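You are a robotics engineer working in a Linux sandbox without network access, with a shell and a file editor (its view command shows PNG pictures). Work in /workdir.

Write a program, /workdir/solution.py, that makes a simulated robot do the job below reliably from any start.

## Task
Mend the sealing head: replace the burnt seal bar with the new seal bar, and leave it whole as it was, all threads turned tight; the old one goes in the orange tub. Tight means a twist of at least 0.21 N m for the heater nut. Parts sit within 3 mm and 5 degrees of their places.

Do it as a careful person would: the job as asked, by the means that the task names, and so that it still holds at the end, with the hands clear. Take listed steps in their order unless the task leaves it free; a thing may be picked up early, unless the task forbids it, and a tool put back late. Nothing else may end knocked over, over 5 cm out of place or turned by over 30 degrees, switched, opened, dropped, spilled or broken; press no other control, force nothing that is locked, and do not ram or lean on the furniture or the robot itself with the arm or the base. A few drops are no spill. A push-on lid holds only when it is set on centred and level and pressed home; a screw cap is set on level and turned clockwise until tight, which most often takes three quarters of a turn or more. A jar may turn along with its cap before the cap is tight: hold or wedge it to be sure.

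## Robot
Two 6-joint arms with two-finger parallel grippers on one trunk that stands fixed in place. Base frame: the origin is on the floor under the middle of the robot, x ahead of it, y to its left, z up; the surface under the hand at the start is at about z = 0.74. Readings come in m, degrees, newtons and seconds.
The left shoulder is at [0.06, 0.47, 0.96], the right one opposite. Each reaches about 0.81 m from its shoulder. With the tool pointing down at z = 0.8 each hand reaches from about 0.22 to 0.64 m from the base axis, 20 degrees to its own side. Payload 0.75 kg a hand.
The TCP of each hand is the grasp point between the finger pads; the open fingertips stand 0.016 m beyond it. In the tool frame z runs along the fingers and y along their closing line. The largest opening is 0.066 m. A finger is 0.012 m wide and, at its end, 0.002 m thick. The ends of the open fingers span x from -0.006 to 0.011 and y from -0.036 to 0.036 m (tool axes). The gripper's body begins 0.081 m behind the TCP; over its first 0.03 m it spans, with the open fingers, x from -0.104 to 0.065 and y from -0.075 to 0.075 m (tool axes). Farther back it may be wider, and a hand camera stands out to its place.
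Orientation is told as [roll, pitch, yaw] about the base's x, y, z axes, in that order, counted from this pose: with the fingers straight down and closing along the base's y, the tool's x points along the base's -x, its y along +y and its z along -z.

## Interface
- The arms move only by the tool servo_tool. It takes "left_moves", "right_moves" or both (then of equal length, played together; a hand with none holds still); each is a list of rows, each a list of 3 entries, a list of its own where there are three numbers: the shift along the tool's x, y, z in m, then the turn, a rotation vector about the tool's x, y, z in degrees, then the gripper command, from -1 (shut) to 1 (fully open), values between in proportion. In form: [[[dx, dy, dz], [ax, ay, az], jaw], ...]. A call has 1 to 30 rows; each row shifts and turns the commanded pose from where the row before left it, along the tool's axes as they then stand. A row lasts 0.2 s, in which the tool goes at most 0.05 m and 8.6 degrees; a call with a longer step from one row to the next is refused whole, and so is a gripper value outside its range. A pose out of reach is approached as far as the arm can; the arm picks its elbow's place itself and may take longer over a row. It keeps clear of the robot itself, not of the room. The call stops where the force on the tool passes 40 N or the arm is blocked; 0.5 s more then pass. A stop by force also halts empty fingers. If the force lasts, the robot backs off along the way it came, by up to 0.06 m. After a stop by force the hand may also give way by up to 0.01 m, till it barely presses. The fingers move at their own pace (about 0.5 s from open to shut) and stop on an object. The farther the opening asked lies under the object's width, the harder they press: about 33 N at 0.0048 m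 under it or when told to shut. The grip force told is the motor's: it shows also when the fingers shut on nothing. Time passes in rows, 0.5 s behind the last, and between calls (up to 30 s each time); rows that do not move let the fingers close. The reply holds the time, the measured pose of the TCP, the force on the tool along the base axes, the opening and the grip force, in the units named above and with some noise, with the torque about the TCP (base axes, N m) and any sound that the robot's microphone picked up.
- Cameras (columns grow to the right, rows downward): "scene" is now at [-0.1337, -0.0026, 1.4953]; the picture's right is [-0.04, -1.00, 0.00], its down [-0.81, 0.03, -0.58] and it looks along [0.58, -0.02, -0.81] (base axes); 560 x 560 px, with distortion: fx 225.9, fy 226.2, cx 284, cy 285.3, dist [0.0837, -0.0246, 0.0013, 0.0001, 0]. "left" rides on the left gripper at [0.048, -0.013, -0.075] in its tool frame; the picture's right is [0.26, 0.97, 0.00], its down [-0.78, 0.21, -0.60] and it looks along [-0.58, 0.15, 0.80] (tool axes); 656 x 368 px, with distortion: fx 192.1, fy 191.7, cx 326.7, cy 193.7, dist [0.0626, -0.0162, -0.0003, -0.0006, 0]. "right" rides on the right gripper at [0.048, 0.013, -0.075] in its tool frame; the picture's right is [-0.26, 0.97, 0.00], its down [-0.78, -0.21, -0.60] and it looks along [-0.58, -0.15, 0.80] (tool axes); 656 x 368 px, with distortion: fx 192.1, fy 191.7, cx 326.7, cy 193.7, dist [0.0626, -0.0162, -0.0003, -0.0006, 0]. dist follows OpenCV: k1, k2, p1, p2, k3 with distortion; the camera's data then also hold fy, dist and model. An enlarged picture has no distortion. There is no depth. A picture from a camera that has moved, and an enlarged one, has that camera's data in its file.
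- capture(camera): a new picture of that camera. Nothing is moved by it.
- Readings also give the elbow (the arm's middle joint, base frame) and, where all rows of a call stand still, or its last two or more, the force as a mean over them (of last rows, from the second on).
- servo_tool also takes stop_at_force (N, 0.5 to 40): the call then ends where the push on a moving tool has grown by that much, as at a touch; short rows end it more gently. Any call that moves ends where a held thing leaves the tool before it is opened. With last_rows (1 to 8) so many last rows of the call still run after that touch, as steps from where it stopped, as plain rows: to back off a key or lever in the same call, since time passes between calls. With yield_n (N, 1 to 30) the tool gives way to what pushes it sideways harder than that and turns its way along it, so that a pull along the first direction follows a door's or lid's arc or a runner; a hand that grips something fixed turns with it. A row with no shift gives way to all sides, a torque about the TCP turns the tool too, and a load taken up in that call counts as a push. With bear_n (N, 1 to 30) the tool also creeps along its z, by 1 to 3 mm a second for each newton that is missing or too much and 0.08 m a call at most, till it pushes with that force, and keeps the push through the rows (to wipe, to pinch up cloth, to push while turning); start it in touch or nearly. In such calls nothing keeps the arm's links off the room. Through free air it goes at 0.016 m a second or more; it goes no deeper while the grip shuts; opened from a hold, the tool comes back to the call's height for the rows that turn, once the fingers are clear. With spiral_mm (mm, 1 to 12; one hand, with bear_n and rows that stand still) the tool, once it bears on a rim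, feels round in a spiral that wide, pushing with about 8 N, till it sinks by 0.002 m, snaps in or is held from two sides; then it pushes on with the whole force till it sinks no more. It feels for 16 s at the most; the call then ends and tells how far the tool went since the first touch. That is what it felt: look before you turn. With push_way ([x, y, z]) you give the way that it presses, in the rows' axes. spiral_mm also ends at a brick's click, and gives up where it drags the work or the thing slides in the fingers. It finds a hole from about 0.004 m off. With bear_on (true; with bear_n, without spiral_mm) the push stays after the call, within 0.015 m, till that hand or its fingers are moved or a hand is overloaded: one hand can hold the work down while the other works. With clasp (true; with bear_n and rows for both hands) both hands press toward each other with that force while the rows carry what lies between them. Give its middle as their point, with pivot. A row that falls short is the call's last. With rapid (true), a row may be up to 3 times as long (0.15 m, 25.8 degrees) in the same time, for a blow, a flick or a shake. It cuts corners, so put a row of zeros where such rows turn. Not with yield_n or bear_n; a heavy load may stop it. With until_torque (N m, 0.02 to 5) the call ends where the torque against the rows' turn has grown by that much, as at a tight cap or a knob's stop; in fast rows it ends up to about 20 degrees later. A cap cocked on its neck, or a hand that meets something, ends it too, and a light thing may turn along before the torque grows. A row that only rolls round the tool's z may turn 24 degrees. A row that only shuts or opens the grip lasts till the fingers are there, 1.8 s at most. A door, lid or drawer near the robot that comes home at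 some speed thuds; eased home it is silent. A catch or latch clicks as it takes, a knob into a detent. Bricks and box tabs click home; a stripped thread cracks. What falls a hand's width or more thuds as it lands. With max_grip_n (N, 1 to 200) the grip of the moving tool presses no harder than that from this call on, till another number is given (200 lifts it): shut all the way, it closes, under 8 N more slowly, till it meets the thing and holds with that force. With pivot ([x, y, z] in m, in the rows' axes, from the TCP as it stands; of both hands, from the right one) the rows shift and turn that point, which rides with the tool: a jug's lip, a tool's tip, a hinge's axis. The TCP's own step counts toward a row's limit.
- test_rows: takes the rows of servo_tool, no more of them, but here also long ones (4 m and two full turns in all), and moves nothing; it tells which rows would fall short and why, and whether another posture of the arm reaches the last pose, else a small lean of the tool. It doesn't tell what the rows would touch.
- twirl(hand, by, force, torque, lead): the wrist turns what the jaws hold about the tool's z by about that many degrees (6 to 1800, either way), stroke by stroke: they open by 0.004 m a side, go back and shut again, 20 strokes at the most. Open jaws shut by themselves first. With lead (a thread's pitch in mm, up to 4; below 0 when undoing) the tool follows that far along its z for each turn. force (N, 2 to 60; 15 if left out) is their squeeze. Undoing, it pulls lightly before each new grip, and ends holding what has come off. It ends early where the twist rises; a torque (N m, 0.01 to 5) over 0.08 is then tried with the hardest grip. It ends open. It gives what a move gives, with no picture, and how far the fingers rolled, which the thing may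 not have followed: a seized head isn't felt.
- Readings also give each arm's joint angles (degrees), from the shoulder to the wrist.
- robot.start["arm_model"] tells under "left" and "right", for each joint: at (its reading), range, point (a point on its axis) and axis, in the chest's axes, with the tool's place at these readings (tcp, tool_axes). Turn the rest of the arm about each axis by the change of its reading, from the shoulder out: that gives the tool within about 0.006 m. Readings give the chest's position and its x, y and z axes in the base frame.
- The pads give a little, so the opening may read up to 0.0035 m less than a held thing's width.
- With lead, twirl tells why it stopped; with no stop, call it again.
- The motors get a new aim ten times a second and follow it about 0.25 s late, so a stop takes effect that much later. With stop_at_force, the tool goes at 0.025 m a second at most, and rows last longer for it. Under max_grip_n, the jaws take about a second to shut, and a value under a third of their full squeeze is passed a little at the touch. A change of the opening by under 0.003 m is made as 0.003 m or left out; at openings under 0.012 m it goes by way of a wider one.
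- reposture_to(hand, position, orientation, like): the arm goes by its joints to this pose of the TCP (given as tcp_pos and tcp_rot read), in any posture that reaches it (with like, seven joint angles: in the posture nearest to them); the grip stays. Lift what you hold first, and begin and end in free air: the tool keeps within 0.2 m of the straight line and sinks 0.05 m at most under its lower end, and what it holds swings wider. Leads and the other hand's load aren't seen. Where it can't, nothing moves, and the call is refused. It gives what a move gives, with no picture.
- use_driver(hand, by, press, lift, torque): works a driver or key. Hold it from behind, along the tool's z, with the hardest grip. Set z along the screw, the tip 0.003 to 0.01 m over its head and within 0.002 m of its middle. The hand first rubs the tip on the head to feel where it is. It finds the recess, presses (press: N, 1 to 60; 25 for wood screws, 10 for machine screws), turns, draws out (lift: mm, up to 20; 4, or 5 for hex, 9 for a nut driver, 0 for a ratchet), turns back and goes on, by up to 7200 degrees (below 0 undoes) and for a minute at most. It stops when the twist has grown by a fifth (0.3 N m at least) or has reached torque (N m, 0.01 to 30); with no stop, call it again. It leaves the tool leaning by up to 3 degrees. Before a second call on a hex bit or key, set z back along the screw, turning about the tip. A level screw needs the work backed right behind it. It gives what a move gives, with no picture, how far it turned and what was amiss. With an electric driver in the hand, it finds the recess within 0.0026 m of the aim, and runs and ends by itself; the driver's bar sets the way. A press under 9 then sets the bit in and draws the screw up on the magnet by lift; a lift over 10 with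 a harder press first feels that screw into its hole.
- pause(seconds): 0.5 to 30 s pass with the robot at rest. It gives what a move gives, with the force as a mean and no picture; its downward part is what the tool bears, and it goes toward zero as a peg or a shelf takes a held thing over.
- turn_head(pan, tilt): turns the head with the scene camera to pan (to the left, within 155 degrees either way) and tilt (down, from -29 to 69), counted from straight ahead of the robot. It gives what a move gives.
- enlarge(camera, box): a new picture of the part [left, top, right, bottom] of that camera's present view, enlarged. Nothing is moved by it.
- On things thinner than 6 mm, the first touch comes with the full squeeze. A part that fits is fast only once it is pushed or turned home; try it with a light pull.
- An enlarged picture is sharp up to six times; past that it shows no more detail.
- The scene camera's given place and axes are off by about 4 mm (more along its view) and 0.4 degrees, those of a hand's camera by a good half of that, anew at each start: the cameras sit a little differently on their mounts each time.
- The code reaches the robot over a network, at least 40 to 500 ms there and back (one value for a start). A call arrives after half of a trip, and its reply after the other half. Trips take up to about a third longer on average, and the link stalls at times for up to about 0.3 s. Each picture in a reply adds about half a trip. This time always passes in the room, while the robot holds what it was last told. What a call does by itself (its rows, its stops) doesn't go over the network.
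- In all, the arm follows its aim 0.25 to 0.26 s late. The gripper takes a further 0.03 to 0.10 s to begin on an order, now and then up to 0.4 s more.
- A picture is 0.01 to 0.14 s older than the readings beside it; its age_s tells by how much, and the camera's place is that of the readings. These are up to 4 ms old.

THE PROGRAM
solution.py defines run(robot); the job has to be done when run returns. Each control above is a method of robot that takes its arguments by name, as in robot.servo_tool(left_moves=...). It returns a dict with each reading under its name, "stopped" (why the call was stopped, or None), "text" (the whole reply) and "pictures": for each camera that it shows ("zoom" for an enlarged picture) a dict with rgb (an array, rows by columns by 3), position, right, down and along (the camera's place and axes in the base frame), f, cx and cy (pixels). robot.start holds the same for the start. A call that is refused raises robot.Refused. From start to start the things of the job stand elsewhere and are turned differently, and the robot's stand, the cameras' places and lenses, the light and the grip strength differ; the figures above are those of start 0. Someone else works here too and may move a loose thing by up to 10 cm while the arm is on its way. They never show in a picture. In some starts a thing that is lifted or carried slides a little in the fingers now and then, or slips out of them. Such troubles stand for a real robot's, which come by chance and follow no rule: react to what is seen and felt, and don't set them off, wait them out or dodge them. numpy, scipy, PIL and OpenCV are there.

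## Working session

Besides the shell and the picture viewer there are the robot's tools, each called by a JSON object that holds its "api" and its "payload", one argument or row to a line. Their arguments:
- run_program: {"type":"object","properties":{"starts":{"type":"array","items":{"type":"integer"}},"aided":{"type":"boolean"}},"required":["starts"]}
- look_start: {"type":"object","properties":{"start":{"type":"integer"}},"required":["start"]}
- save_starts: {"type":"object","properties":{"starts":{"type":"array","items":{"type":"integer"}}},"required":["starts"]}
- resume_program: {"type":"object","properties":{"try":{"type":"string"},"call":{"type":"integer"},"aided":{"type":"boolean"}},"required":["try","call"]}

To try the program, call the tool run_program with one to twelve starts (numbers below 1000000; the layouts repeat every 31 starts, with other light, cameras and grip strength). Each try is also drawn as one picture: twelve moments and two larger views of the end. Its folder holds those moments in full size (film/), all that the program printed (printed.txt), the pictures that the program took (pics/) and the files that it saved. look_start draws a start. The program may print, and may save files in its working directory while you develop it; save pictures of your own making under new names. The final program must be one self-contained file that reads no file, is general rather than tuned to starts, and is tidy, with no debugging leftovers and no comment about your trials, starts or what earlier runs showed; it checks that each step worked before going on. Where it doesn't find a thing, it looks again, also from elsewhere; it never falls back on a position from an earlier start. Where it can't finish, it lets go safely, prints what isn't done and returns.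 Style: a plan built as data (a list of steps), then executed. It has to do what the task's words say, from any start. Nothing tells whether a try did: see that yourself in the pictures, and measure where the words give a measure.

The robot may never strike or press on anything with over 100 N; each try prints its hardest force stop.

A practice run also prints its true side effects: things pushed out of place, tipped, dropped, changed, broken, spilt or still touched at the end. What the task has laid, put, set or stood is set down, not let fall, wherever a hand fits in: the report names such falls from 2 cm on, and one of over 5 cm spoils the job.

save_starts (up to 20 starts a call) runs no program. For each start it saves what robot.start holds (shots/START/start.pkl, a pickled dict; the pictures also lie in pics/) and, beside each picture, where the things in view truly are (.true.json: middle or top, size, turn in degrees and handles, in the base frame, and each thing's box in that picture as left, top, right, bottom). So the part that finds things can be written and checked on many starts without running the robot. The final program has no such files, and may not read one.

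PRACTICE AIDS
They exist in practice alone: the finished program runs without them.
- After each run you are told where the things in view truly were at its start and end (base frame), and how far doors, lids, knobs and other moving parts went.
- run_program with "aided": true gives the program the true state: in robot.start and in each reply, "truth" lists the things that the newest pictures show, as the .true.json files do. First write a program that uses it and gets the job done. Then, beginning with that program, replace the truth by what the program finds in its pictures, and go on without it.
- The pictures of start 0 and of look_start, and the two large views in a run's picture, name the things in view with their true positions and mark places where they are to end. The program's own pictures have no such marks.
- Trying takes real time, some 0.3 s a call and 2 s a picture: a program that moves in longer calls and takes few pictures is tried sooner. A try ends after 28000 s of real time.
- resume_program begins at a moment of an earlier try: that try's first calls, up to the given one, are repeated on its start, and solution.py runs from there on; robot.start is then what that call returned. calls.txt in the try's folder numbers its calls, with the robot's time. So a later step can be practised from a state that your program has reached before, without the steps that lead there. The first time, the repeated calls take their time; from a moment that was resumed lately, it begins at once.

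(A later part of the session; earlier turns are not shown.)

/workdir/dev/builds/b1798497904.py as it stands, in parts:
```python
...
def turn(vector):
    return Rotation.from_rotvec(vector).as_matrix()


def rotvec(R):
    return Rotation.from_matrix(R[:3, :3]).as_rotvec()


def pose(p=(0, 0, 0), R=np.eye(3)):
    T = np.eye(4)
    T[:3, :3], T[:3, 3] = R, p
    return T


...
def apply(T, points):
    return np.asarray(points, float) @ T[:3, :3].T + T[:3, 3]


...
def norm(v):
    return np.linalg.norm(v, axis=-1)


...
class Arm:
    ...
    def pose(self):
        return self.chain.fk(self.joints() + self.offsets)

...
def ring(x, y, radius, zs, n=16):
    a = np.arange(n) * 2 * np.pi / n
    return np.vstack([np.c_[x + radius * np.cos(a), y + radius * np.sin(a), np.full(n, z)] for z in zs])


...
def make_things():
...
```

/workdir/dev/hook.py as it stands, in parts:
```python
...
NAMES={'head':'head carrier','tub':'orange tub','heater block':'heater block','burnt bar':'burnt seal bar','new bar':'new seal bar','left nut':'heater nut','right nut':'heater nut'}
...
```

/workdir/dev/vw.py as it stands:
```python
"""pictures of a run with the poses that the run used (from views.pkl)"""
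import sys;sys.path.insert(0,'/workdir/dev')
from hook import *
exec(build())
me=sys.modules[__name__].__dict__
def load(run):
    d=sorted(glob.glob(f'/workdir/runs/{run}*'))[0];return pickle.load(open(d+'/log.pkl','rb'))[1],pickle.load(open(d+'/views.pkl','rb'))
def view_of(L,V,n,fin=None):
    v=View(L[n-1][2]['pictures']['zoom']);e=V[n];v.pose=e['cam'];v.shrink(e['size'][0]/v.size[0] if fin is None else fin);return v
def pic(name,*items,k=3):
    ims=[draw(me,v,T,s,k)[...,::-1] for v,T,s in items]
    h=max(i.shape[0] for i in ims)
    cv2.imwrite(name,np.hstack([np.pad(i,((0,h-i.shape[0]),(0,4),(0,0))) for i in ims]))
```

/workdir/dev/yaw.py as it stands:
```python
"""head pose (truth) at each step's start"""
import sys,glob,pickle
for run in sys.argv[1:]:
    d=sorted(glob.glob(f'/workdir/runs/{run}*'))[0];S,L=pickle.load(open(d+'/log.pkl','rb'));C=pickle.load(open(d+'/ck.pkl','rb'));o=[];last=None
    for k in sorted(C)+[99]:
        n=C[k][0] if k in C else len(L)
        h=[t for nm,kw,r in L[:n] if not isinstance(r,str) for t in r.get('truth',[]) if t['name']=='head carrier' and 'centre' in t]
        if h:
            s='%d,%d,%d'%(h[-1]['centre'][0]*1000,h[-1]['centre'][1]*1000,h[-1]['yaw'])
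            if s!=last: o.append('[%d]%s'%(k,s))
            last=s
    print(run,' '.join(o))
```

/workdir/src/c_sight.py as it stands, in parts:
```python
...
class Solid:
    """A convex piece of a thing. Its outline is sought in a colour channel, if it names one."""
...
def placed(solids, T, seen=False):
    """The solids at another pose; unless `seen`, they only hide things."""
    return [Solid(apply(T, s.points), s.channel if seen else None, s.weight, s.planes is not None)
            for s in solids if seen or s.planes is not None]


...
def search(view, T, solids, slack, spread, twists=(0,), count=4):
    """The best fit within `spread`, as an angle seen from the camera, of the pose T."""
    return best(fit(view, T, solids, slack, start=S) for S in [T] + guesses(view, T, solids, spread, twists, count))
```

View /tmp/m.png

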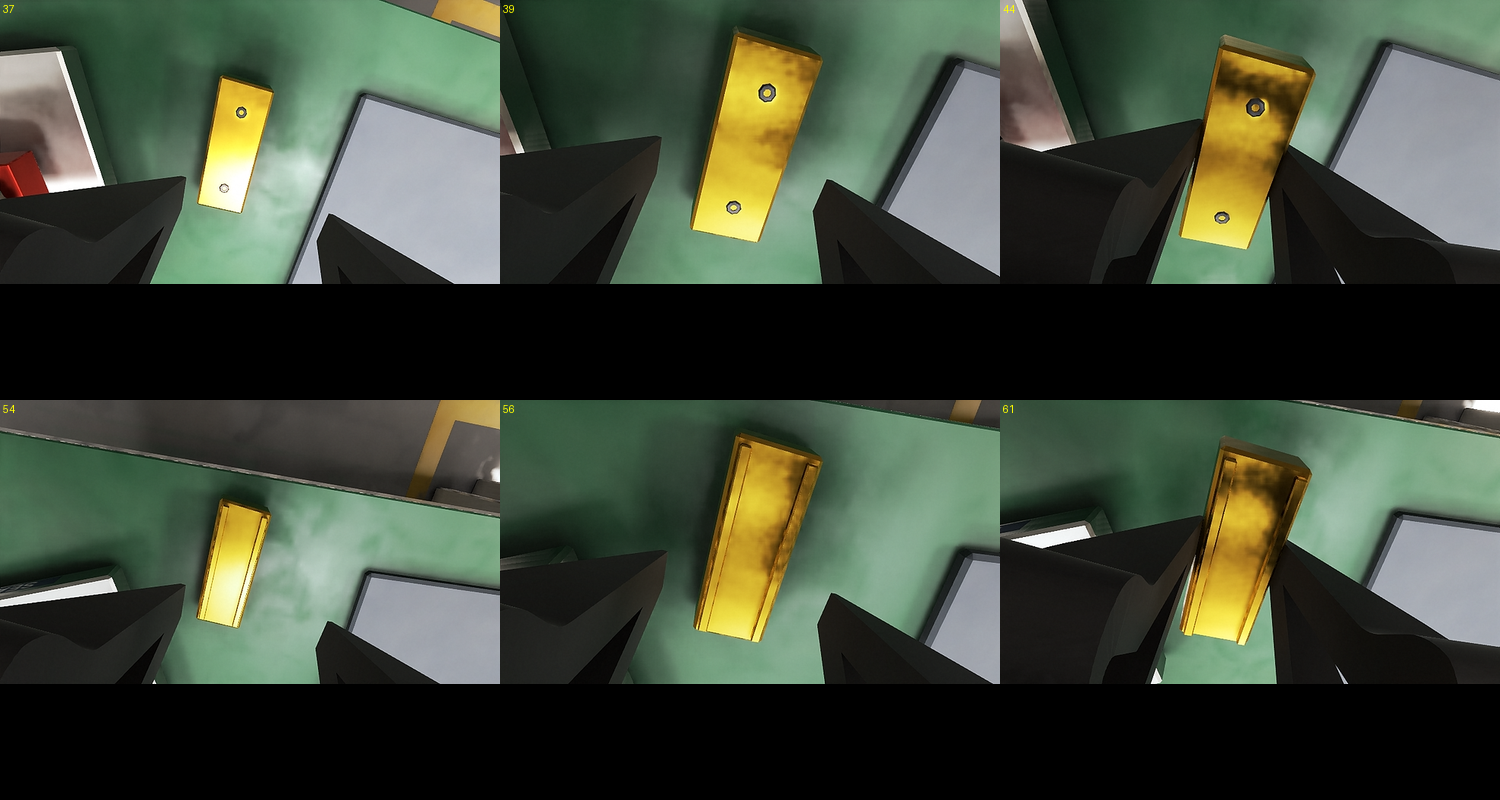

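```bash
cd /workdir; cat > dev/rise.py <<'E'
from vw import *
import multiprocessing as mp
cv2.setNumThreads(1)
def cases(run):
    L,V=load(run);out=[]
    for n in sorted(V):
        if V[n]['tag'].startswith('seat') and 'nut' in V[n]['tag'] and n-1 in V:
            side=-1 if 'left' in V[n]['tag'] else 1;e=V[n-1]
            tr=[t for t in L[n-1][2].get('truth',[])+L[n-2][2].get('truth',[]) if 'centre' in t]
            h=[t for t in tr if t['name']=='head carrier'];b=[t for t in tr if t['name']=='heater nut'];k=[t for t in tr if t['name']=='heater block']
            if not(h and b): continue
            b=min(b,key=lambda t:norm(np.array(t['centre'][:2])-V[n]['R'][:2,3]))
            if norm(np.array(b['centre'][:2])-V[n]['R'][:2,3])>.03: continue
            S=[Solid(*s) for s in e['solids']]
            mine=[s for s in S if s.points[:,2].min()>.06 and len(s.points) in(48,24,16) and abs(s.points[:,0].mean()-side*STUD_X)<1e-3 and s.channel=='any' and s.points[:,2].max()>.0775]
            out.append(dict(run=run,n=n,view=view_of(L,V,n-1),T=e['T'],R=e['R'],S=S,mine=mine,side=side,true=b['centre'][2]*1000-809,old=mine[0].points[:,2].max()*1000-78,btilt=k[0]['tilt'] if k else -1))
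    return out
def one(run):
    o=[]
    for c in cases(run):
        v=c['view'];rest=[s for s in c['S'] if s not in c['mine']];hand=c['S'][-2:]
        cover=Solid(ring(c['side']*STUD_X,0,.0149,[.061,.085],12))
        H,hs=search(v,c['T'],rest+[cover],[0.02,0.02,0.006,2*DEG,2*DEG,10*DEG],WIDE,SMALL_TWISTS)
        r=[]
        for xy in(.002,.0007):
            seat=H@pose((c['side']*STUD_X,0,.06+.0035))
            T,sc=search(v,seat,NUT+placed(hand,inv(seat)@c['T']),[xy,xy,.008,DEG,DEG,DEG],.08)
            d=(inv(seat)@T)[:3,3]*1000;r+=[d[0],d[1],d[2]+3.5,sc]
        o.append([c['n'],c['side'],c['true'],c['old'],c['btilt'],hs,*r])
    return run,np.array(o)
if __name__=='__main__':
    with mp.Pool(2) as p: R=p.map(one,['030_start%d'%k for k in(28,2,16,10)])
    pickle.dump(R,open('/tmp/rise.pkl','wb'))
    for run,o in R:
        print(run)
        for side in(-1,1):
            k=o[o[:,1]==side];print(' true',' '.join('%4.0f'%x for x in k[:,2]));print(' old ',' '.join('%4.1f'%x for x in k[:,3]));print(' new ',' '.join('%4.1f'%x for x in k[:,12]));print(' hs  ',' '.join('%4.2f'%x for x in k[:,5]))
    o=np.vstack([o for _,o in R])
    for c in(8,12): e=o[:,c]-o[:,2];print(c,e.mean(),e.std(),np.percentile(abs(e),[50,90,99]))
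E
cd dev; time python3 rise.py
```

```text
030_start28
 true    0    1    2    3    4    5    7    7    7    7    7    6    5    4    3    2    1    1    0    0    0    0
 old   0.0  1.1  2.2  3.2  4.2  5.3  6.5  7.0  7.0  7.0  7.0  5.9  4.8  3.7  2.6  1.7  0.5  0.4  0.5  0.8  0.9  0.9
 new  -3.6 -1.6  0.0  2.0  3.5  4.8  5.7  6.5  7.8  7.7  7.8  6.6  5.3  4.3  3.1  2.1  0.5  1.2  0.1  0.6  1.0  0.4
 hs   0.58 0.65 0.81 0.82 0.78 0.80 0.80 0.77 0.65 0.72 0.71 0.68 0.64 0.64 0.63 0.67 0.73 0.72 0.60 0.80 0.55 0.70
 true    0    1    2    3    4    5    6    7    7    7    7    6    5    4    3    2    1    1    0    0    0
 old   0.0  1.2  2.7  4.0  5.1  6.5  7.0  7.0  7.0  7.0  7.0  5.8  4.4  3.2  1.7  0.4  0.0  1.5  1.5  1.1  1.0
 new   0.6  1.7  2.5  3.9  4.9  5.6  7.1  7.6  6.7  2.1  6.8  5.8  4.8  3.0  0.8 -1.7  2.1  1.4  2.1  1.1  1.1
 hs   0.63 0.68 0.64 0.65 0.64 0.69 0.71 0.70 0.87 0.71 0.77 0.78 0.76 0.75 0.79 0.70 0.78 0.87 0.61 0.85 0.70
030_start2
 true    0    1    2    3    4    5    7    7    7    9    9    9    9    9    9    9    9    9    9    9    9    9    9    9    9    9    9    9    9    9    9    9    9    9    9    9    9    9
 old   0.0  1.2  2.3  3.4  4.6  5.8  7.0  7.0  7.0  7.0  7.0  5.9  4.7  3.5  2.5  1.1  0.2  1.1  0.8  0.7  0.8  0.7  0.8  0.8  0.7  0.7  0.7  0.6  0.7  0.8  0.8  0.8  1.0  1.0  1.0  1.0  0.9  0.9
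 new   0.7  2.1  2.8  3.8  4.9  5.9  6.8  7.3  9.3  7.4  7.8  7.8  7.4  7.7  7.8  5.5  4.9  4.8  3.7  3.6  4.8  4.2  3.7  5.3  4.7  3.9  7.3  3.9  4.0  0.3  4.1  3.6  8.4  4.6  4.4  0.7  4.6  3.4
 hs   0.74 0.73 0.72 0.72 0.76 0.75 0.74 0.77 0.53 0.61 0.46 0.49 0.51 0.48 0.49 0.43 0.60 0.41 0.41 0.38 0.44 0.41 0.39 0.40 0.39 0.38 0.44 0.41 0.38 0.42 0.41 0.39 0.42 0.44 0.40 0.42 0.44 0.42
 true    0    1    2    3    4    5    6    7    7    7    7    6    5    4    3    2    1
 old   0.0  1.2  2.6  4.0  5.0  6.2  7.0  7.0  7.0  7.0  7.0  5.9  4.8  4.0  2.9  1.8  0.8
 new  -0.7  0.7  2.2  3.1  4.1  5.5  7.2  7.4  7.7  6.3  7.7  7.4  5.6  4.5  3.5  2.6  0.8
 hs   0.57 0.58 0.54 0.58 0.54 0.56 0.55 0.65 0.67 0.63 0.80 0.67 0.78 0.68 0.68 0.62 0.29
030_start16
 true    0    1    2    3    4    5    6    7    7    8    8    8    8    8    8    8    8    8    8    8   11   11
 old   0.0  1.2  2.5  3.7  5.0  6.3  7.0  7.0  7.0  7.0  7.0  5.9  4.7  3.7  2.6  1.4  0.3  0.0  0.4  0.5  0.6  0.6
 new  -0.5  0.8  2.0  3.0  4.4  5.3  6.5  6.9  7.1  5.6  6.1  5.7  5.2  4.2  3.4  3.9  3.7  2.8  3.6  3.6  4.3 -0.7
 hs   0.70 0.66 0.68 0.67 0.70 0.68 0.68 0.67 0.82 0.57 0.62 0.68 0.70 0.73 0.69 0.76 0.60 0.70 0.71 0.72 0.67 0.69
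 true    0    1    2    3    4    5    6    7    7    7    7    6    5    4    3    2    1
 old   0.0  1.1  2.3  3.4  4.5  5.7  6.8  7.0  7.0  7.0  7.0  5.8  4.8  3.7  2.6  1.5  0.3
 new   0.2  1.2  2.4  3.6  4.7  5.8  6.8  7.4  6.8  3.7  5.5  5.7  4.6  3.3  2.3  0.1 -0.1
 hs   0.65 0.65 0.63 0.64 0.65 0.69 0.71 0.61 0.54 0.65 0.43 0.41 0.44 0.43 0.40 0.37 0.29
030_start10
 true    0    1    2    3    4    5    6    7    7    7    7    6    5    4    4    4    4    4    4    4    4
 old   0.0  1.1  2.3  3.6  4.7  5.8  7.0  7.0  7.0  7.0  7.0  5.9  4.7  3.6  3.5  3.5  3.5  2.3  2.4  2.7  2.7
 new  -0.4  0.1  1.6  2.8  3.5  4.7  5.8  6.7  7.0  4.9  8.2  6.7  5.3  4.0  4.1  4.4  4.1  3.8  3.8  4.0  3.3
 hs   0.54 0.52 0.52 0.60 0.55 0.55 0.56 0.54 0.66 0.74 0.64 0.63 0.62 0.65 0.59 0.52 0.50 0.45 0.49 0.52 0.48
 true    0    1    2    3    4    5    7    7    7    7    7    6    5    4    3    2    1
 old   0.0  1.3  2.5  3.6  4.6  5.6  6.8  7.0  7.0  7.0  7.0  5.9  4.8  3.8  2.7  1.6  0.3
 new   0.6  1.2  2.4  3.4  4.6  5.8  6.8  7.6  6.3  7.8  6.2  7.7  3.9  0.4  0.3  0.1  0.8
 hs   0.79 0.69 0.72 0.72 0.74 0.75 0.74 0.77 0.59 0.59 0.56 0.53 0.54 0.51 0.53 0.55 0.84
8 -1.0612386066009174 2.4331601420874747 [0.77 5.66 7.03]
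12 -1.0455842898433225 2.2716483559329106 [0.71 4.53 8.44]
real	0m33.479s
user	0m58.997s
sys	0m1.263s
```

```bash
cd /workdir; cat > dev/seat.py <<'E'
from vw import *
cv2.setNumThreads(1)
th=make_things();P=[]
for run in sys.argv[1:]:
    L,V=load(run)
    for n in sorted(V):
        tag=V[n]['tag']
        if tag.startswith('seat') and 'nut' not in tag and n-1 in V and V[n-1]['tag']=='see head':
            name='new bar' if 'bar' in tag else 'heater block';part=th[name];e=V[n-1];v=view_of(L,V,n-1)
            tr=[t for t in L[n-1][2].get('truth',[])+L[n-2][2].get('truth',[]) if 'centre' in t]
            h=[t for t in tr if t['name']=='head carrier'][0];b=[t for t in tr if t['name']==NAMES[name]][0]
            d=turn([0,0,-h['yaw']*DEG])@(np.array(b['centre'])-h['centre'])*1000+[0,0,6 if 'bar' in name else -17]
            hand=[Solid(*s) for s in e['solids'][-2:]]
            for label,S in(('ex',CARRIER+placed(part.solids,pose(part.seat))+(POCKET if 'bar' in name else [])),):
                H,hs=search(v,e['T'],S+hand,[0.02,0.02,0.006,2*DEG,2*DEG,10*DEG],WIDE,SMALL_TWISTS)
                seat=H@pose(part.seat);sol=part.solids+placed(hand,inv(seat)@e['T'])+placed(CARRIER+POCKET,inv(pose(part.seat)))
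                for sl in([.003,.003,.003]+[4*DEG]*3,[.001,.001,.003]+[4*DEG]*3):
                    T,sc=search(v,seat,sol,sl,.05);M=inv(seat)@T
                    print(run,n,name[:6],'true',d.round(1),b['tilt'],'| hs %.2f sc %.2f'%(hs,sc),(apply(M,[0,0,.01])*1000-[0,0,10]).round(1),(rotvec(M)/DEG).round(1))
            P.append((v,T,sol))
pic('/tmp/m.png',*P[:3],k=1)
E
cd dev; python3 seat.py 030_start28 030_start2 030_start16 030_start10 030_start3 026_start 025_start 2>&1 | tail -40
```

```text
030_start28 366 new ba true [ 0.8 -0.5  1. ] 3 | hs 0.71 sc 0.71 [ 0.6 -0.1  2.2] [-0.1 -2.4  0.5]
030_start28 366 new ba true [ 0.8 -0.5  1. ] 3 | hs 0.71 sc 0.54 [ 0.  -0.   1.8] [ 0.2 -0.5  0.7]
030_start28 407 heater true [-0.8  0.5  1. ] 3 | hs 0.62 sc 0.76 [-0.  -0.   0.6] [ 0.2 -2.6 -0.1]
030_start28 407 heater true [-0.8  0.5  1. ] 3 | hs 0.62 sc 0.74 [-0.3  0.   0.3] [ 0.2 -2.4  0. ]
030_start2 304 new ba true [-0.9 -0.4  3. ] 9 | hs 0.72 sc 0.62 [0.7 1.  0.2] [-1.1  0.3 -0.3]
030_start2 304 new ba true [-0.9 -0.4  3. ] 9 | hs 0.72 sc 0.67 [0.3 0.9 0.8] [-1.5  0.8 -0.1]
030_start2 340 heater true [0.9 0.4 3. ] 3 | hs 0.74 sc 0.64 [0.6 0.6 1.6] [-2.3  0.5  0.3]
030_start2 340 heater true [0.9 0.4 3. ] 3 | hs 0.74 sc 0.67 [0.6 0.6 1.7] [-2.5  0.6  0.3]
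030_start16 306 new ba true [0.5 0.9 1. ] 8 | hs 0.76 sc 0.74 [ 0.1 -0.6  1.5] [ 1.2  0.1 -0. ]
030_start16 306 new ba true [0.5 0.9 1. ] 8 | hs 0.76 sc 0.80 [ 0.  -0.5  1.6] [1.9 0.  0. ]
030_start16 367 heater true [-1.4 -0.4  2. ] 6 | hs 0.53 sc 0.72 [-0.7 -0.7  0.4] [ 1.8 -0.4  0.1]
030_start16 367 heater true [-1.4 -0.4  2. ] 6 | hs 0.53 sc 0.80 [-0.5 -0.6  0.7] [ 2.5 -0.4  0. ]
030_start10 321 new ba true [-2. -0.  1.] 3 | hs 0.72 sc 0.62 [-0.9  0.3  0.2] [-1.1  0.4  0.1]
030_start10 321 new ba true [-2. -0.  1.] 3 | hs 0.72 sc 0.61 [-0.4  0.3 -0.9] [-1.4 -0.6  0. ]
030_start10 403 heater true [0. 0. 1.] 3 | hs 0.52 sc 0.71 [0.6 0.4 0.7] [ 0.   3.  -0.6]
030_start10 403 heater true [0. 0. 1.] 3 | hs 0.52 sc 0.71 [0.6 0.3 0.7] [-0.4  2.9 -0.7]
030_start3 316 new ba true [-1.4  0.   1. ] 3 | hs 0.74 sc 0.65 [-0.7  0.2  0.3] [-0.1  0.6 -0.2]
030_start3 316 new ba true [-1.4  0.   1. ] 3 | hs 0.74 sc 0.64 [-0.4  0.2 -0.3] [-0.4 -0.2 -0.3]
030_start3 354 heater true [0.  1.4 1. ] 3 | hs 0.61 sc 0.76 [0.  0.6 1.1] [-0.8  1.9 -0.1]
030_start3 354 heater true [0.  1.4 1. ] 3 | hs 0.61 sc 0.69 [0.1 0.5 1.1] [-1.2  1.2 -0.2]
Traceback (most recent call last):
  File "/workdir/dev/seat.py", line 5, in <module>
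    L,V=load(run)
        ~~~~^^^^^
  File "/workdir/dev/vw.py", line 7, in load
    d=sorted(glob.glob(f'/workdir/runs/{run}*'))[0];return pickle.load(open(d+'/log.pkl','rb'))[1],pickle.load(open(d+'/views.pkl','rb'))
                                                                       ~~~~^^^^^^^^^^^^^^^^^^^
FileNotFoundError: [Errno 2] No such file or directory: '/workdir/runs/026_start0/log.pkl'
```

```bash
cd /workdir; for r in 031 032 033 034 035; do echo == $r; grep '^X' runs/${r}_start16/trace.txt | sed 's/array//g;s/  */ /g' | cut -c1-260; done
```

```text
== 031
X [0. 2.] [ 0.3 1.6 10.3] -> [0.4 1.7 0.5] [-5.9 9.2 4.3] seen [0.8 1.3 1.4] true (([-0.4, 1.4, 3. ]), 0)
X spiral [ 1.8 -0.2 -2.7] seen [ 1.5 -0.2 -1.7] true (([ 0., 0., -0.]), 0) t 17.9 stopped in row 2 (left hand): it sank and bears again, or is held from two sides; the commanded pose is now the measured one | ['time_s: 527.5', 'the left tool went since the fir
X [ 0. -2.] [ 0.5 -1. 9.6] -> [ 1. -1.2 1.9] [ 1.6 -2.2 7.2] seen [ 2.1 -0.6 1.6] true (([ 0.9, -0.5, 3. ]), 0)
X spiral [ 2. 1.1 -2.1] seen [-0.5 0.9 -0.1] true (([-0.9, 0.5, 1. ]), 0) t 12.2 stopped in row 2 (left hand): it sank and bears again, or is held from two sides; the commanded pose is now the measured one | ['time_s: 554.0', 'the left tool went since the firs
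X [0. 4.] [-0.1 3.6 9.9] -> [0.3 4.5 4.2] [-6. 9.9 5.4] seen [0.3 4.3 4.3] true (([-1.2, 4.1, 6. ]), 0)
X spiral [ 2.1 -1.7 0.4] seen [ 1.8 -1.6 0.8] true (([ 0.4, -1.4, 3. ]), 0) t 17.5 stopped in row 2 (left hand): it sank and bears again, or is held from two sides; the commanded pose is now the measured one | ['time_s: 582.5', 'the left tool went since the fi
X [3. 0.] [ 2.1 -0.1 9.8] -> [ 2.1 -0.6 0.6] [ 1.6 -2.7 11.5] seen [ 1.8 -0.7 1. ] true (([ 0.9, -0.5, 3. ]), 0)
X spiral [-0.9 1. -0.5] seen [-0.2 1.3 -1.5] true (([-2.6, 1.5, 2. ]), 3) t 18.5 None | ['time_s: 615.0', 'the left tool went since the first touch: [0.0004, 0.0032, -0.0014]'] [ 1.9 -0.74 20.97]
X [-2. 0.] [-1.2 -0.3 10. ] -> [-3. -0.4 1. ] [ 1.2 -4.2 15.8] seen [-4. -0.2 0.8] true (([-3.6, -0.3, 3. ]), 6)
X spiral [ 1.2 0.9 -3.5] seen [ 1.9 0.7 -2. ] true (([ 1.4, 0.4, -0. ]), 0) t 16.8 stopped in row 2 (left hand): it sank and bears again, or is held from two sides; the commanded pose is now the measured one | ['time_s: 646.1', 'the left tool went since the fi
X [0. 0.] [ 0.2 -0.2 9.3] -> [3.6 0.2 2.4] [-2.6 4.1 0.7] seen [3.9 0.8 2.9] true (([2.7, 0.8, 5. ]), 3)
X spiral [ 2.9 0.8 -1.7] seen [3.2 0.5 0.3] true (([1.4, 0.4, 1. ]), 3) t 11.8 stopped in row 2 (left hand): it sank and bears again, or is held from two sides; the commanded pose is now the measured one | ['time_s: 669.4', 'the left tool went since the first 
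== 032
X [0. 1.5] 3 [0.2 1.5 9.2] -> [1.6 1.1 2.6] wig [2.3 1.3 2.5] [-3.7 6.9 8.8] seen [2.2 1.1 4. 0.3 0.4 0.2] true (([1.8, 1.3, 4. ]), 0, [0.324, -0.008, 0.778])
X [ 0. -1.5] 3 [-0.4 -1.7 9.3] -> [-0.9 -1. 3.2] wig [ 1.8 -1.2 2.1] [ 0.5 2.3 10.7] seen [ 2. -0.5 3. 0. -2.3 -0. ] true (([ 2.2, -0.1, 2. ]), 3, [0.324, -0.008, 0.778])
X [1.5 0. ] 3 [1.5 0.2 8.1] -> [1.3 0.1 1.4] wig [ 1.5 -0.1 1.2] [-0.7 2. 11.5] seen [ 3.4 0.5 0.2 0.2 -5.1 -0. ] true (([ 0.9, -0.5, 2. ]), 3, [0.324, -0.008, 0.778])
X [-1.5 0. ] 3 [-2. -0.2 9.4] -> [-2.5 0.1 2.4] wig [ 1.8 -0.6 -0.1] [-0.1 0.5 5.4] seen [ 1.5 -0.2 1.2 0.2 0.6 0.1] true (([ 0.9, -0.5, 3. ]), 4, [0.324, -0.008, 0.778])
X [1.2 1.2] 3 [1.4 1.5 7.6] -> [1.5 1.1 1.2] wig [2.1 1.3 0.6] [-6. 12.8 6.6] seen [ 2.3 1. 3.1 0.3 -0.5 0.5] true (([1.8, 1.3, 3. ]), 0, [0.324, -0.008, 0.778])
X [-1.2 -1.2] 2 [-1.6 -1.1 10.3] -> [-0.7 -2. 2.9] wig [ 0.2 -1.9 2.7] [-0.5 2.1 12. ] seen [-0.4 -1.7 4.6 0.2 0.5 0.2] true (([-0.5, -0.9, 4. ]), 1, [0.324, -0.008, 0.778])
X [0. 1.5] 2 [-0.3 1.6 9.7] -> [1.4 1.5 3.8] wig [2.4 1.1 3.2] [-1.5 2. 10.6] seen [ 2.5 1.4 3.3 0.1 -0.3 0.4] true (([2.3, 2.1, 3. ]), 0, [0.324, -0.008, 0.778])
X [ 0. -1.5] 2 [-2.5 -0.8 6.5] -> [-1.6 -0.9 1.5] wig [-0.2 -1. -0.4] [ 1.8 -0.4 7.7] seen [-0.8 -0.5 0.9 0.2 0.5 0.1] true (([-0.9, 0.5, -0. ]), 0, [0.324, -0.008, 0.778])
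X [1.5 0. ] 2 [ 1.6 -0.4 8.9] -> [0.7 0.4 0.5] wig [0.7 0.3 0. ] [-3.1 3.8 7.4] seen [-0.3 0.2 2.4 0.3 1.3 0.3] true (([0.5, 0.9, 2. ]), 0, [0.324, -0.008, 0.778])
X [-1.5 1. ] 4 [-1.5 0.7 7.8] -> [-1.4 0.5 4.1] wig [0.4 0.4 3.1] [-9.5 13.7 7. ] seen [0.3 0.7 3.4 0.2 0.5 0.2] true (([0.5, 0.9, 3. ]), 1, [0.324, -0.008, 0.778])
X [ 1. -1.5] 4 [ 0.7 -1.1 7.8] -> [ 0.8 -1.2 2.9] wig [ 1.9 -1.1 2.7] [-2.4 3.7 9. ] seen [ 1.8 -0.1 3.6 0.2 -0.6 0.1] true (([ 2.2, -0.1, 2. ]), 2, [0.324, -0.008, 0.778])
== 033
X [0.1 0.3 7.3] [0.2 0.2 7.5] [1.1 0.2 5.9] [0.1 0.3 3.2] [-1. 0.3 -0. ] [-0.7 0.3 -0.1] [ 2.7 -4.2 9.3] seen [-1. 0.6 0.7 -0. 0.5 0.2] true (([-0.9, 0.5, -0. ]), 0) 14
X [0.3 0.8 7.9] [0.3 1.2 8. ] [-0.3 0.1 6. ] [-1. -0. 2.7] [ 0.2 -0.2 2.2] [ 0.2 -0.2 0.2] [0. 0.5 7.7] seen [ 0.4 -0.1 0.6 -0.1 -0.4 -0. ] true (([ 0., 0., -0.]), 0) 21
X [-0.2 0.3 5.7] [-0.1 0.3 5.4] [-0.1 0.3 5.4] [ 1.1 -0. 3.3] [-0.7 -0.3 2. ] [ 0.2 0.1 -0.4] [ 3.3 -4.9 11.9] seen [ 0.1 0.3 0.2 0.3 -0.2 0. ] true (([ 0., 0., -0.]), 0) 18
X [0.4 0.2 6.1] [0.4 0.3 6.2] [0.5 0.5 5.5] [ 1. -0.1 4.4] [ 2.4 -0. 2.3] [ 1.9 -0.1 1. ] [ 4.6 -8.4 8.5] seen [ 2. 0.2 2. -0.1 -2.8 0. ] true (([1.4, 0.4, 1. ]), 3) 22
X [ 1.9 -0.5 9.3] [ 1.8 -0.6 9.3] [ 0.9 -0.2 6.6] [ 0.1 -0.1 2.1] [-0. -0.2 0.9] [ 0.2 -0.2 0.4] [0.4 0.9 1.1] seen [ 0.3 0.5 0.7 -0. 0.1 0.1] true (([ 0.5, 0.9, -0. ]), 0) 20
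X [1.7 0.3 9.3] [1.6 0.3 9.3] [-0.1 0.2 4.8] [ 0.1 -0.1 2.4] [ 0.5 -0.2 2.4] [ 0.5 -0.3 2.3] [-3.9 7.8 3.5] seen [ 0.6 -0.6 3.3 -0.1 -0.6 0.1] true (([0., 0., 3.]), 1) 18
X [-0.6 0.3 6.6] [-0.7 0.5 6.9] [1.5 0.3 7.4] [ 0.4 -0.1 3.1] [0.7 0.2 1.3] [0.6 0.3 1.4] [-5.6 10.7 3.4] seen [ 1. 0.4 2.1 0.2 -2.6 -0.3] true (([0.5, 0.9, 2. ]), 3) 21
X [-1.8 -0.5 5.3] [-1.7 -0.3 5.1] [-0.2 -0.3 4.2] [-1.1 -0.3 3.1] [0.1 0.4 0.8] [0.5 0.4 0.1] [ 1.9 -5.2 8.5] seen [ 0.4 0.5 0.6 -0.2 0.2 0.2] true (([ 0.5, 0.9, -0. ]), 0) 19
X [-1.9 -0.8 6.6] [-1.9 -0.7 6.4] [-0.8 -0.4 3.8] [-0.7 -0.5 4.3] [1.7 0.1 2.2] [1.5 0. 1.8] [ 4.1 -7.1 7.5] seen [ 2.1 0.2 2.1 -0. -2.7 0. ] true (([1.4, 0.4, 1. ]), 3) 22
X [-1.4 -0.1 6.7] [-1.5 -0.2 7.2] [ 0.9 -0.2 6. ] [0.1 0.4 3.5] [0.7 0.2 2.2] [ 0.8 -0.5 0.2] [ 6. -9.7 5.9] seen [ 0.3 -0.3 0.3 0.2 0.3 -0. ] true (([0., 0., 1.]), 3) 22
== 034
X [0. 1.5] [3.5 4.2 5.8] p4 [4. 4.2 5.6] p9 [4. 4.2 5.6] seen [ 5. 5.1 8. 2.9 -0.4 -0.3] (([5.1, 5.2, 7. ]), 3) wig [ 1.9 10.3 1.6] seen [ 0.2 10.3 3.2 4.1 0.4 -0.1] (([-0.1, 10.3, 3. ]), 5)
X [ 0. -1.5] [-0.2 -0.6 0.3] wig [-0.5 0.3 -1.2] seen [-1. 0.7 0.6 0.4 0.3 0. ] (([-0.9, 0.5, -0. ]), 0)
X [2. 0.] [ 2.5 -0.8 3.1] p4 [ 1.9 -0.7 1.7] p9 [ 1.9 -0.7 1.5] seen [ 1.2 -0.5 3. 0.3 -2.3 0.1] (([ 0.9, -0.5, 2. ]), 3) wig [-0.7 0.6 -0.7] seen [-0.8 0.8 0.3 0.3 -0.1 0.3] (([ 0., 0., -0.]), 0)
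X [-2. 0.] [-1.8 -0.5 2.3] wig [-2.2 0.4 -2. ] seen [-0.7 0.8 0.3 0.2 -0. 0.2] (([-0.4, 1.4, -0. ]), 0)
X [1.5 1.5] [4.7 2.4 6.1] p4 [4.9 2.5 6.2] p9 [4.9 2.5 5.8] seen [ 4.7 2.6 6.6 0.6 0.1 -0. ] (([5. , 2.9, 6. ]), 1) wig [ 0.4 10. 2. ] seen [ 0.2 10. 3.3 1.2 0.3 0.2] (([ 1.3, 10.7, 3. ]), 2)
X [-1.5 -1.5] [-2.2 -2.5 2.1] wig [-4. -0.4 -3. ] seen [-0.6 0.8 0.2 -0.1 -0.1 0.2] (([-0.9, 0.5, -0. ]), 0)
X [0. 2.5] [-2.8 1.4 3.1] p4 [-2.9 1.5 3. ] p9 [-2.9 1.5 2.8] seen [-2.9 1.3 3.5 0.2 0.4 -0.5] (([-2.6, 1.4, 3. ]), 0) wig [-3.6 0.3 -0.2] seen [-1.5 0.5 1.2 0.1 -0.9 -0.1] (([-0.9, 0.5, -0. ]), 1)
X [ 0. -2.5] [-1.4 -2.3 3.4] wig [-4.5 -0.3 0.4] seen [-1.6 0.7 2.5 -0.7 0. 0.4] (([-0.9, 0.5, 1. ]), 1)
X [-3. 1.] [-2.3 0.6 3.6] p4 [-1.7 0.6 2.6] p9 [-2.4 0.6 1.6] seen [-0.4 0.2 1.9 1. -0.7 -0.2] (([-0.4, 1.4, 2. ]), 6) wig [-0.5 -0.6 1.8] seen [-1.6 -0.6 2.8 1. 0.7 0. ] (([-0.9, 0.5, 2. ]), 5)
X [ 3. -1.] [ 7.4 -2. 5.7] wig [ 2.2 -0.9 2. ] seen [ 2.6 -0.6 5.6 -0.3 -3. 0.3] (([ 2.2, -0.1, 5. ]), 4)
== 035
X A centre [ 0.05 -0.77 -0.02 -0.26 0.13 0.07] half [0.18 0.85 0.28 0.09 0.28 0.24]
X B centre [-0.02 -1.38 0.18 -0.02 -0.05 -0.2 ] half [0.13 1.27 0.37 0.2 0.25 0.19]
X rep 1.1000000000000014 None [-0.04 -1.34 -0.08 0.02 0.35 -0.28] [ 1.56 -0.27 -5.99] .1, 0.0, 134.0, 0.1, 68.0, 7.3]|right_elbow: [0.0029, -0.4778, 1.26]|chest position: [-0.0, 0.0001, 0.9602]|chest axes: [[1.0, 0.0, 0.0], [0.0, 1.0, 0.0], [0.0, 0.0, 1.0]]|he
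X A centre [-0.11 -0.49 -0.63 0.13 0.22 -0.1 ] half [0.1 0.53 0.57 0.17 0.18 0.15]
X B centre [ 0.06 -1.46 -0.4 -0.17 -0.05 0. ] half [0.16 1.19 0.42 0.18 0.29 0.19]
X A centre [ 0.01 -0.49 -0.25 0.21 0.16 -0.3 ] half [0.12 0.7 0.33 0.22 0.37 0.12]
X B centre [-0.01 -1.31 0.17 0.07 -0.22 -0.06] half [0.08 1.14 0.37 0.18 0.28 0.09]
X rep 1.0 None [-0.14 -0.91 -0.15 0.29 0.09 -0.23] [ 0.05 0.39 -4.54] , 0.0, 124.9, 0.5, 76.4, 7.1]|right_elbow: [0.0091, -0.4761, 1.2611]|chest position: [-0.0, 0.0001, 0.9602]|chest axes: [[1.0, 0.0, 0.0], [0.0, 1.0, 0.0], [0.0, 0.0, 1.0]]|head pan, tilt: [-
X A centre [-0.07 -0.58 -0.41 -0.01 0.14 -0.07] half [0.24 0.47 0.54 0.1 0.23 0.23]
X B centre [ 0.04 -1.27 -0.43 -0.17 -0.08 -0.13] half [0.07 1.14 0.2 0.26 0.42 0.23]
```

```bash
cd /workdir; grep -E "roll|step 1[2-6]|trouble" runs/030_start10/trace.txt | awk '/step 12/{f=1} f' | sed 's/  */ /g' | cut -c1-130 | head -40; python3 dev/yaw.py 030_start10 030_start28 030_start2 030_start16 030_start1 030_start3 030_start27 030_start29
```

```text
 [step 12 call 455 t 678.1]
 469 r roll [339.1 -59.8 828.3] q6 -161 F [-2. -3. 0.] Tz 0.1 w 0.0283 
 475 r roll [339.1 -57.6 828.4] q6 -162 F [-2. -2. 1.] Tz 0.08 w 0.0283 
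 481 r roll [339. -56. 828.8] q6 -161 F [-2. -2. -1.] Tz 0.04 w 0.028 
 490 r roll [338.4 -55.5 826. ] q6 -162 F [ 0. 1. -0.] Tz 0.02 w 0.0283 
 496 r roll [338.6 -54.9 826.1] q6 -162 F [-1. -3. -1.] Tz 0.01 w 0.0283 
 505 r roll [338.5 -54.2 826.4] q6 -161 F [-1. -2. 0.] Tz 0.05 w 0.0283 
 [step 13 call 510 t 762.5]
 [step 14 call 546 t 808.6]
 560 l roll [354.4 55.8 828.2] q6 -161 F [ 2. -3. -0.] Tz 0.04 w 0.0283 
 568 l roll [355.3 54.8 826.4] q6 -161 F [-0. -2. -0.] Tz 0.03 w 0.0283 
 575 l roll [355.9 54.6 826.4] q6 -161 F [-5. 5. 0.] Tz 0.03 w 0.0283 
 581 l roll [356.8 60.6 825.1] q6 -161 F [-7. 15. 3.] Tz 0.11 w 0.0193 
 trouble: the left nut is not between the fingers
 603 l roll [363.6 49.3 825.1] q6 54 F [-4. 4. 0.] Tz 0.0 w 0.0 
 trouble: the left nut is not between the fingers
 629 l roll [376.1 51.9 827.8] q6 8 F [-1. 1. 4.] Tz 0.03 w 0.0 
 trouble: the left nut is not between the fingers
 650 l roll [397.4 46.9 826.2] q6 -160 F [-1. -0. -0.] Tz 0.36 w 0.0283 
 658 l roll [385.6 41.6 826.9] q6 34 F [-2. 3. -1.] Tz 0.01 w 0.0 
 trouble: the left nut is not between the fingers
 680 l roll [393.5 30.5 829.7] q6 60 F [ 5. -7. 3.] Tz 0.01 w 0.0 
 trouble: the left nut is not between the fingers
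 703 l roll [402.3 43.9 827.2] q6 28 F [ 3. -3. 0.] Tz 0.0 w 0.0 
 trouble: the left nut is not between the fingers
 729 l roll [416.1 37.4 828. ] q6 26 F [-0. 1. 0.] Tz -0.04 w 0.0 
 trouble: the left nut is not between the fingers
030_start10 [1]483,60,-90 [3]343,-3,-91 [4]343,-2,-91 [8]343,-3,-91 [13]342,-3,-91 [99]395,-14,-128
030_start28 [1]517,-125,-128 [3]343,9,-149 [6]342,7,-148 [12]342,8,-148 [13]342,6,-147 [19]342,5,-147 [99]517,-126,-147
030_start2 [1]503,131,-20 [3]346,0,-20 [4]345,3,-22 [6]345,2,-23 [7]345,2,-22 [8]346,2,-23 [9]346,3,-23 [13]344,0,-25 [15]344,1,-25 [99]344,2,-26
030_start16 [1]446,45,-59 [3]325,-9,-58 [4]325,-5,-60 [6]326,-6,-61 [7]325,-7,-61 [9]324,-8,-61 [13]321,-13,-65
030_start1 [1]401,31,-50 [3]342,-12,-51 [4]337,-5,-52 [13]338,-6,-52
030_start3 [1]378,89,-38 [3]332,7,-38 [4]325,19,-43 [6]326,19,-43 [7]326,18,-43 [8]325,17,-44 [12]325,17,-43 [13]325,15,-45
030_start27 [1]452,64,-71 [3]382,9,-72 [4]381,12,-72 [6]380,9,-74 [99]379,9,-74
030_start29 [1]462,77,-156 [3]396,42,-158
```

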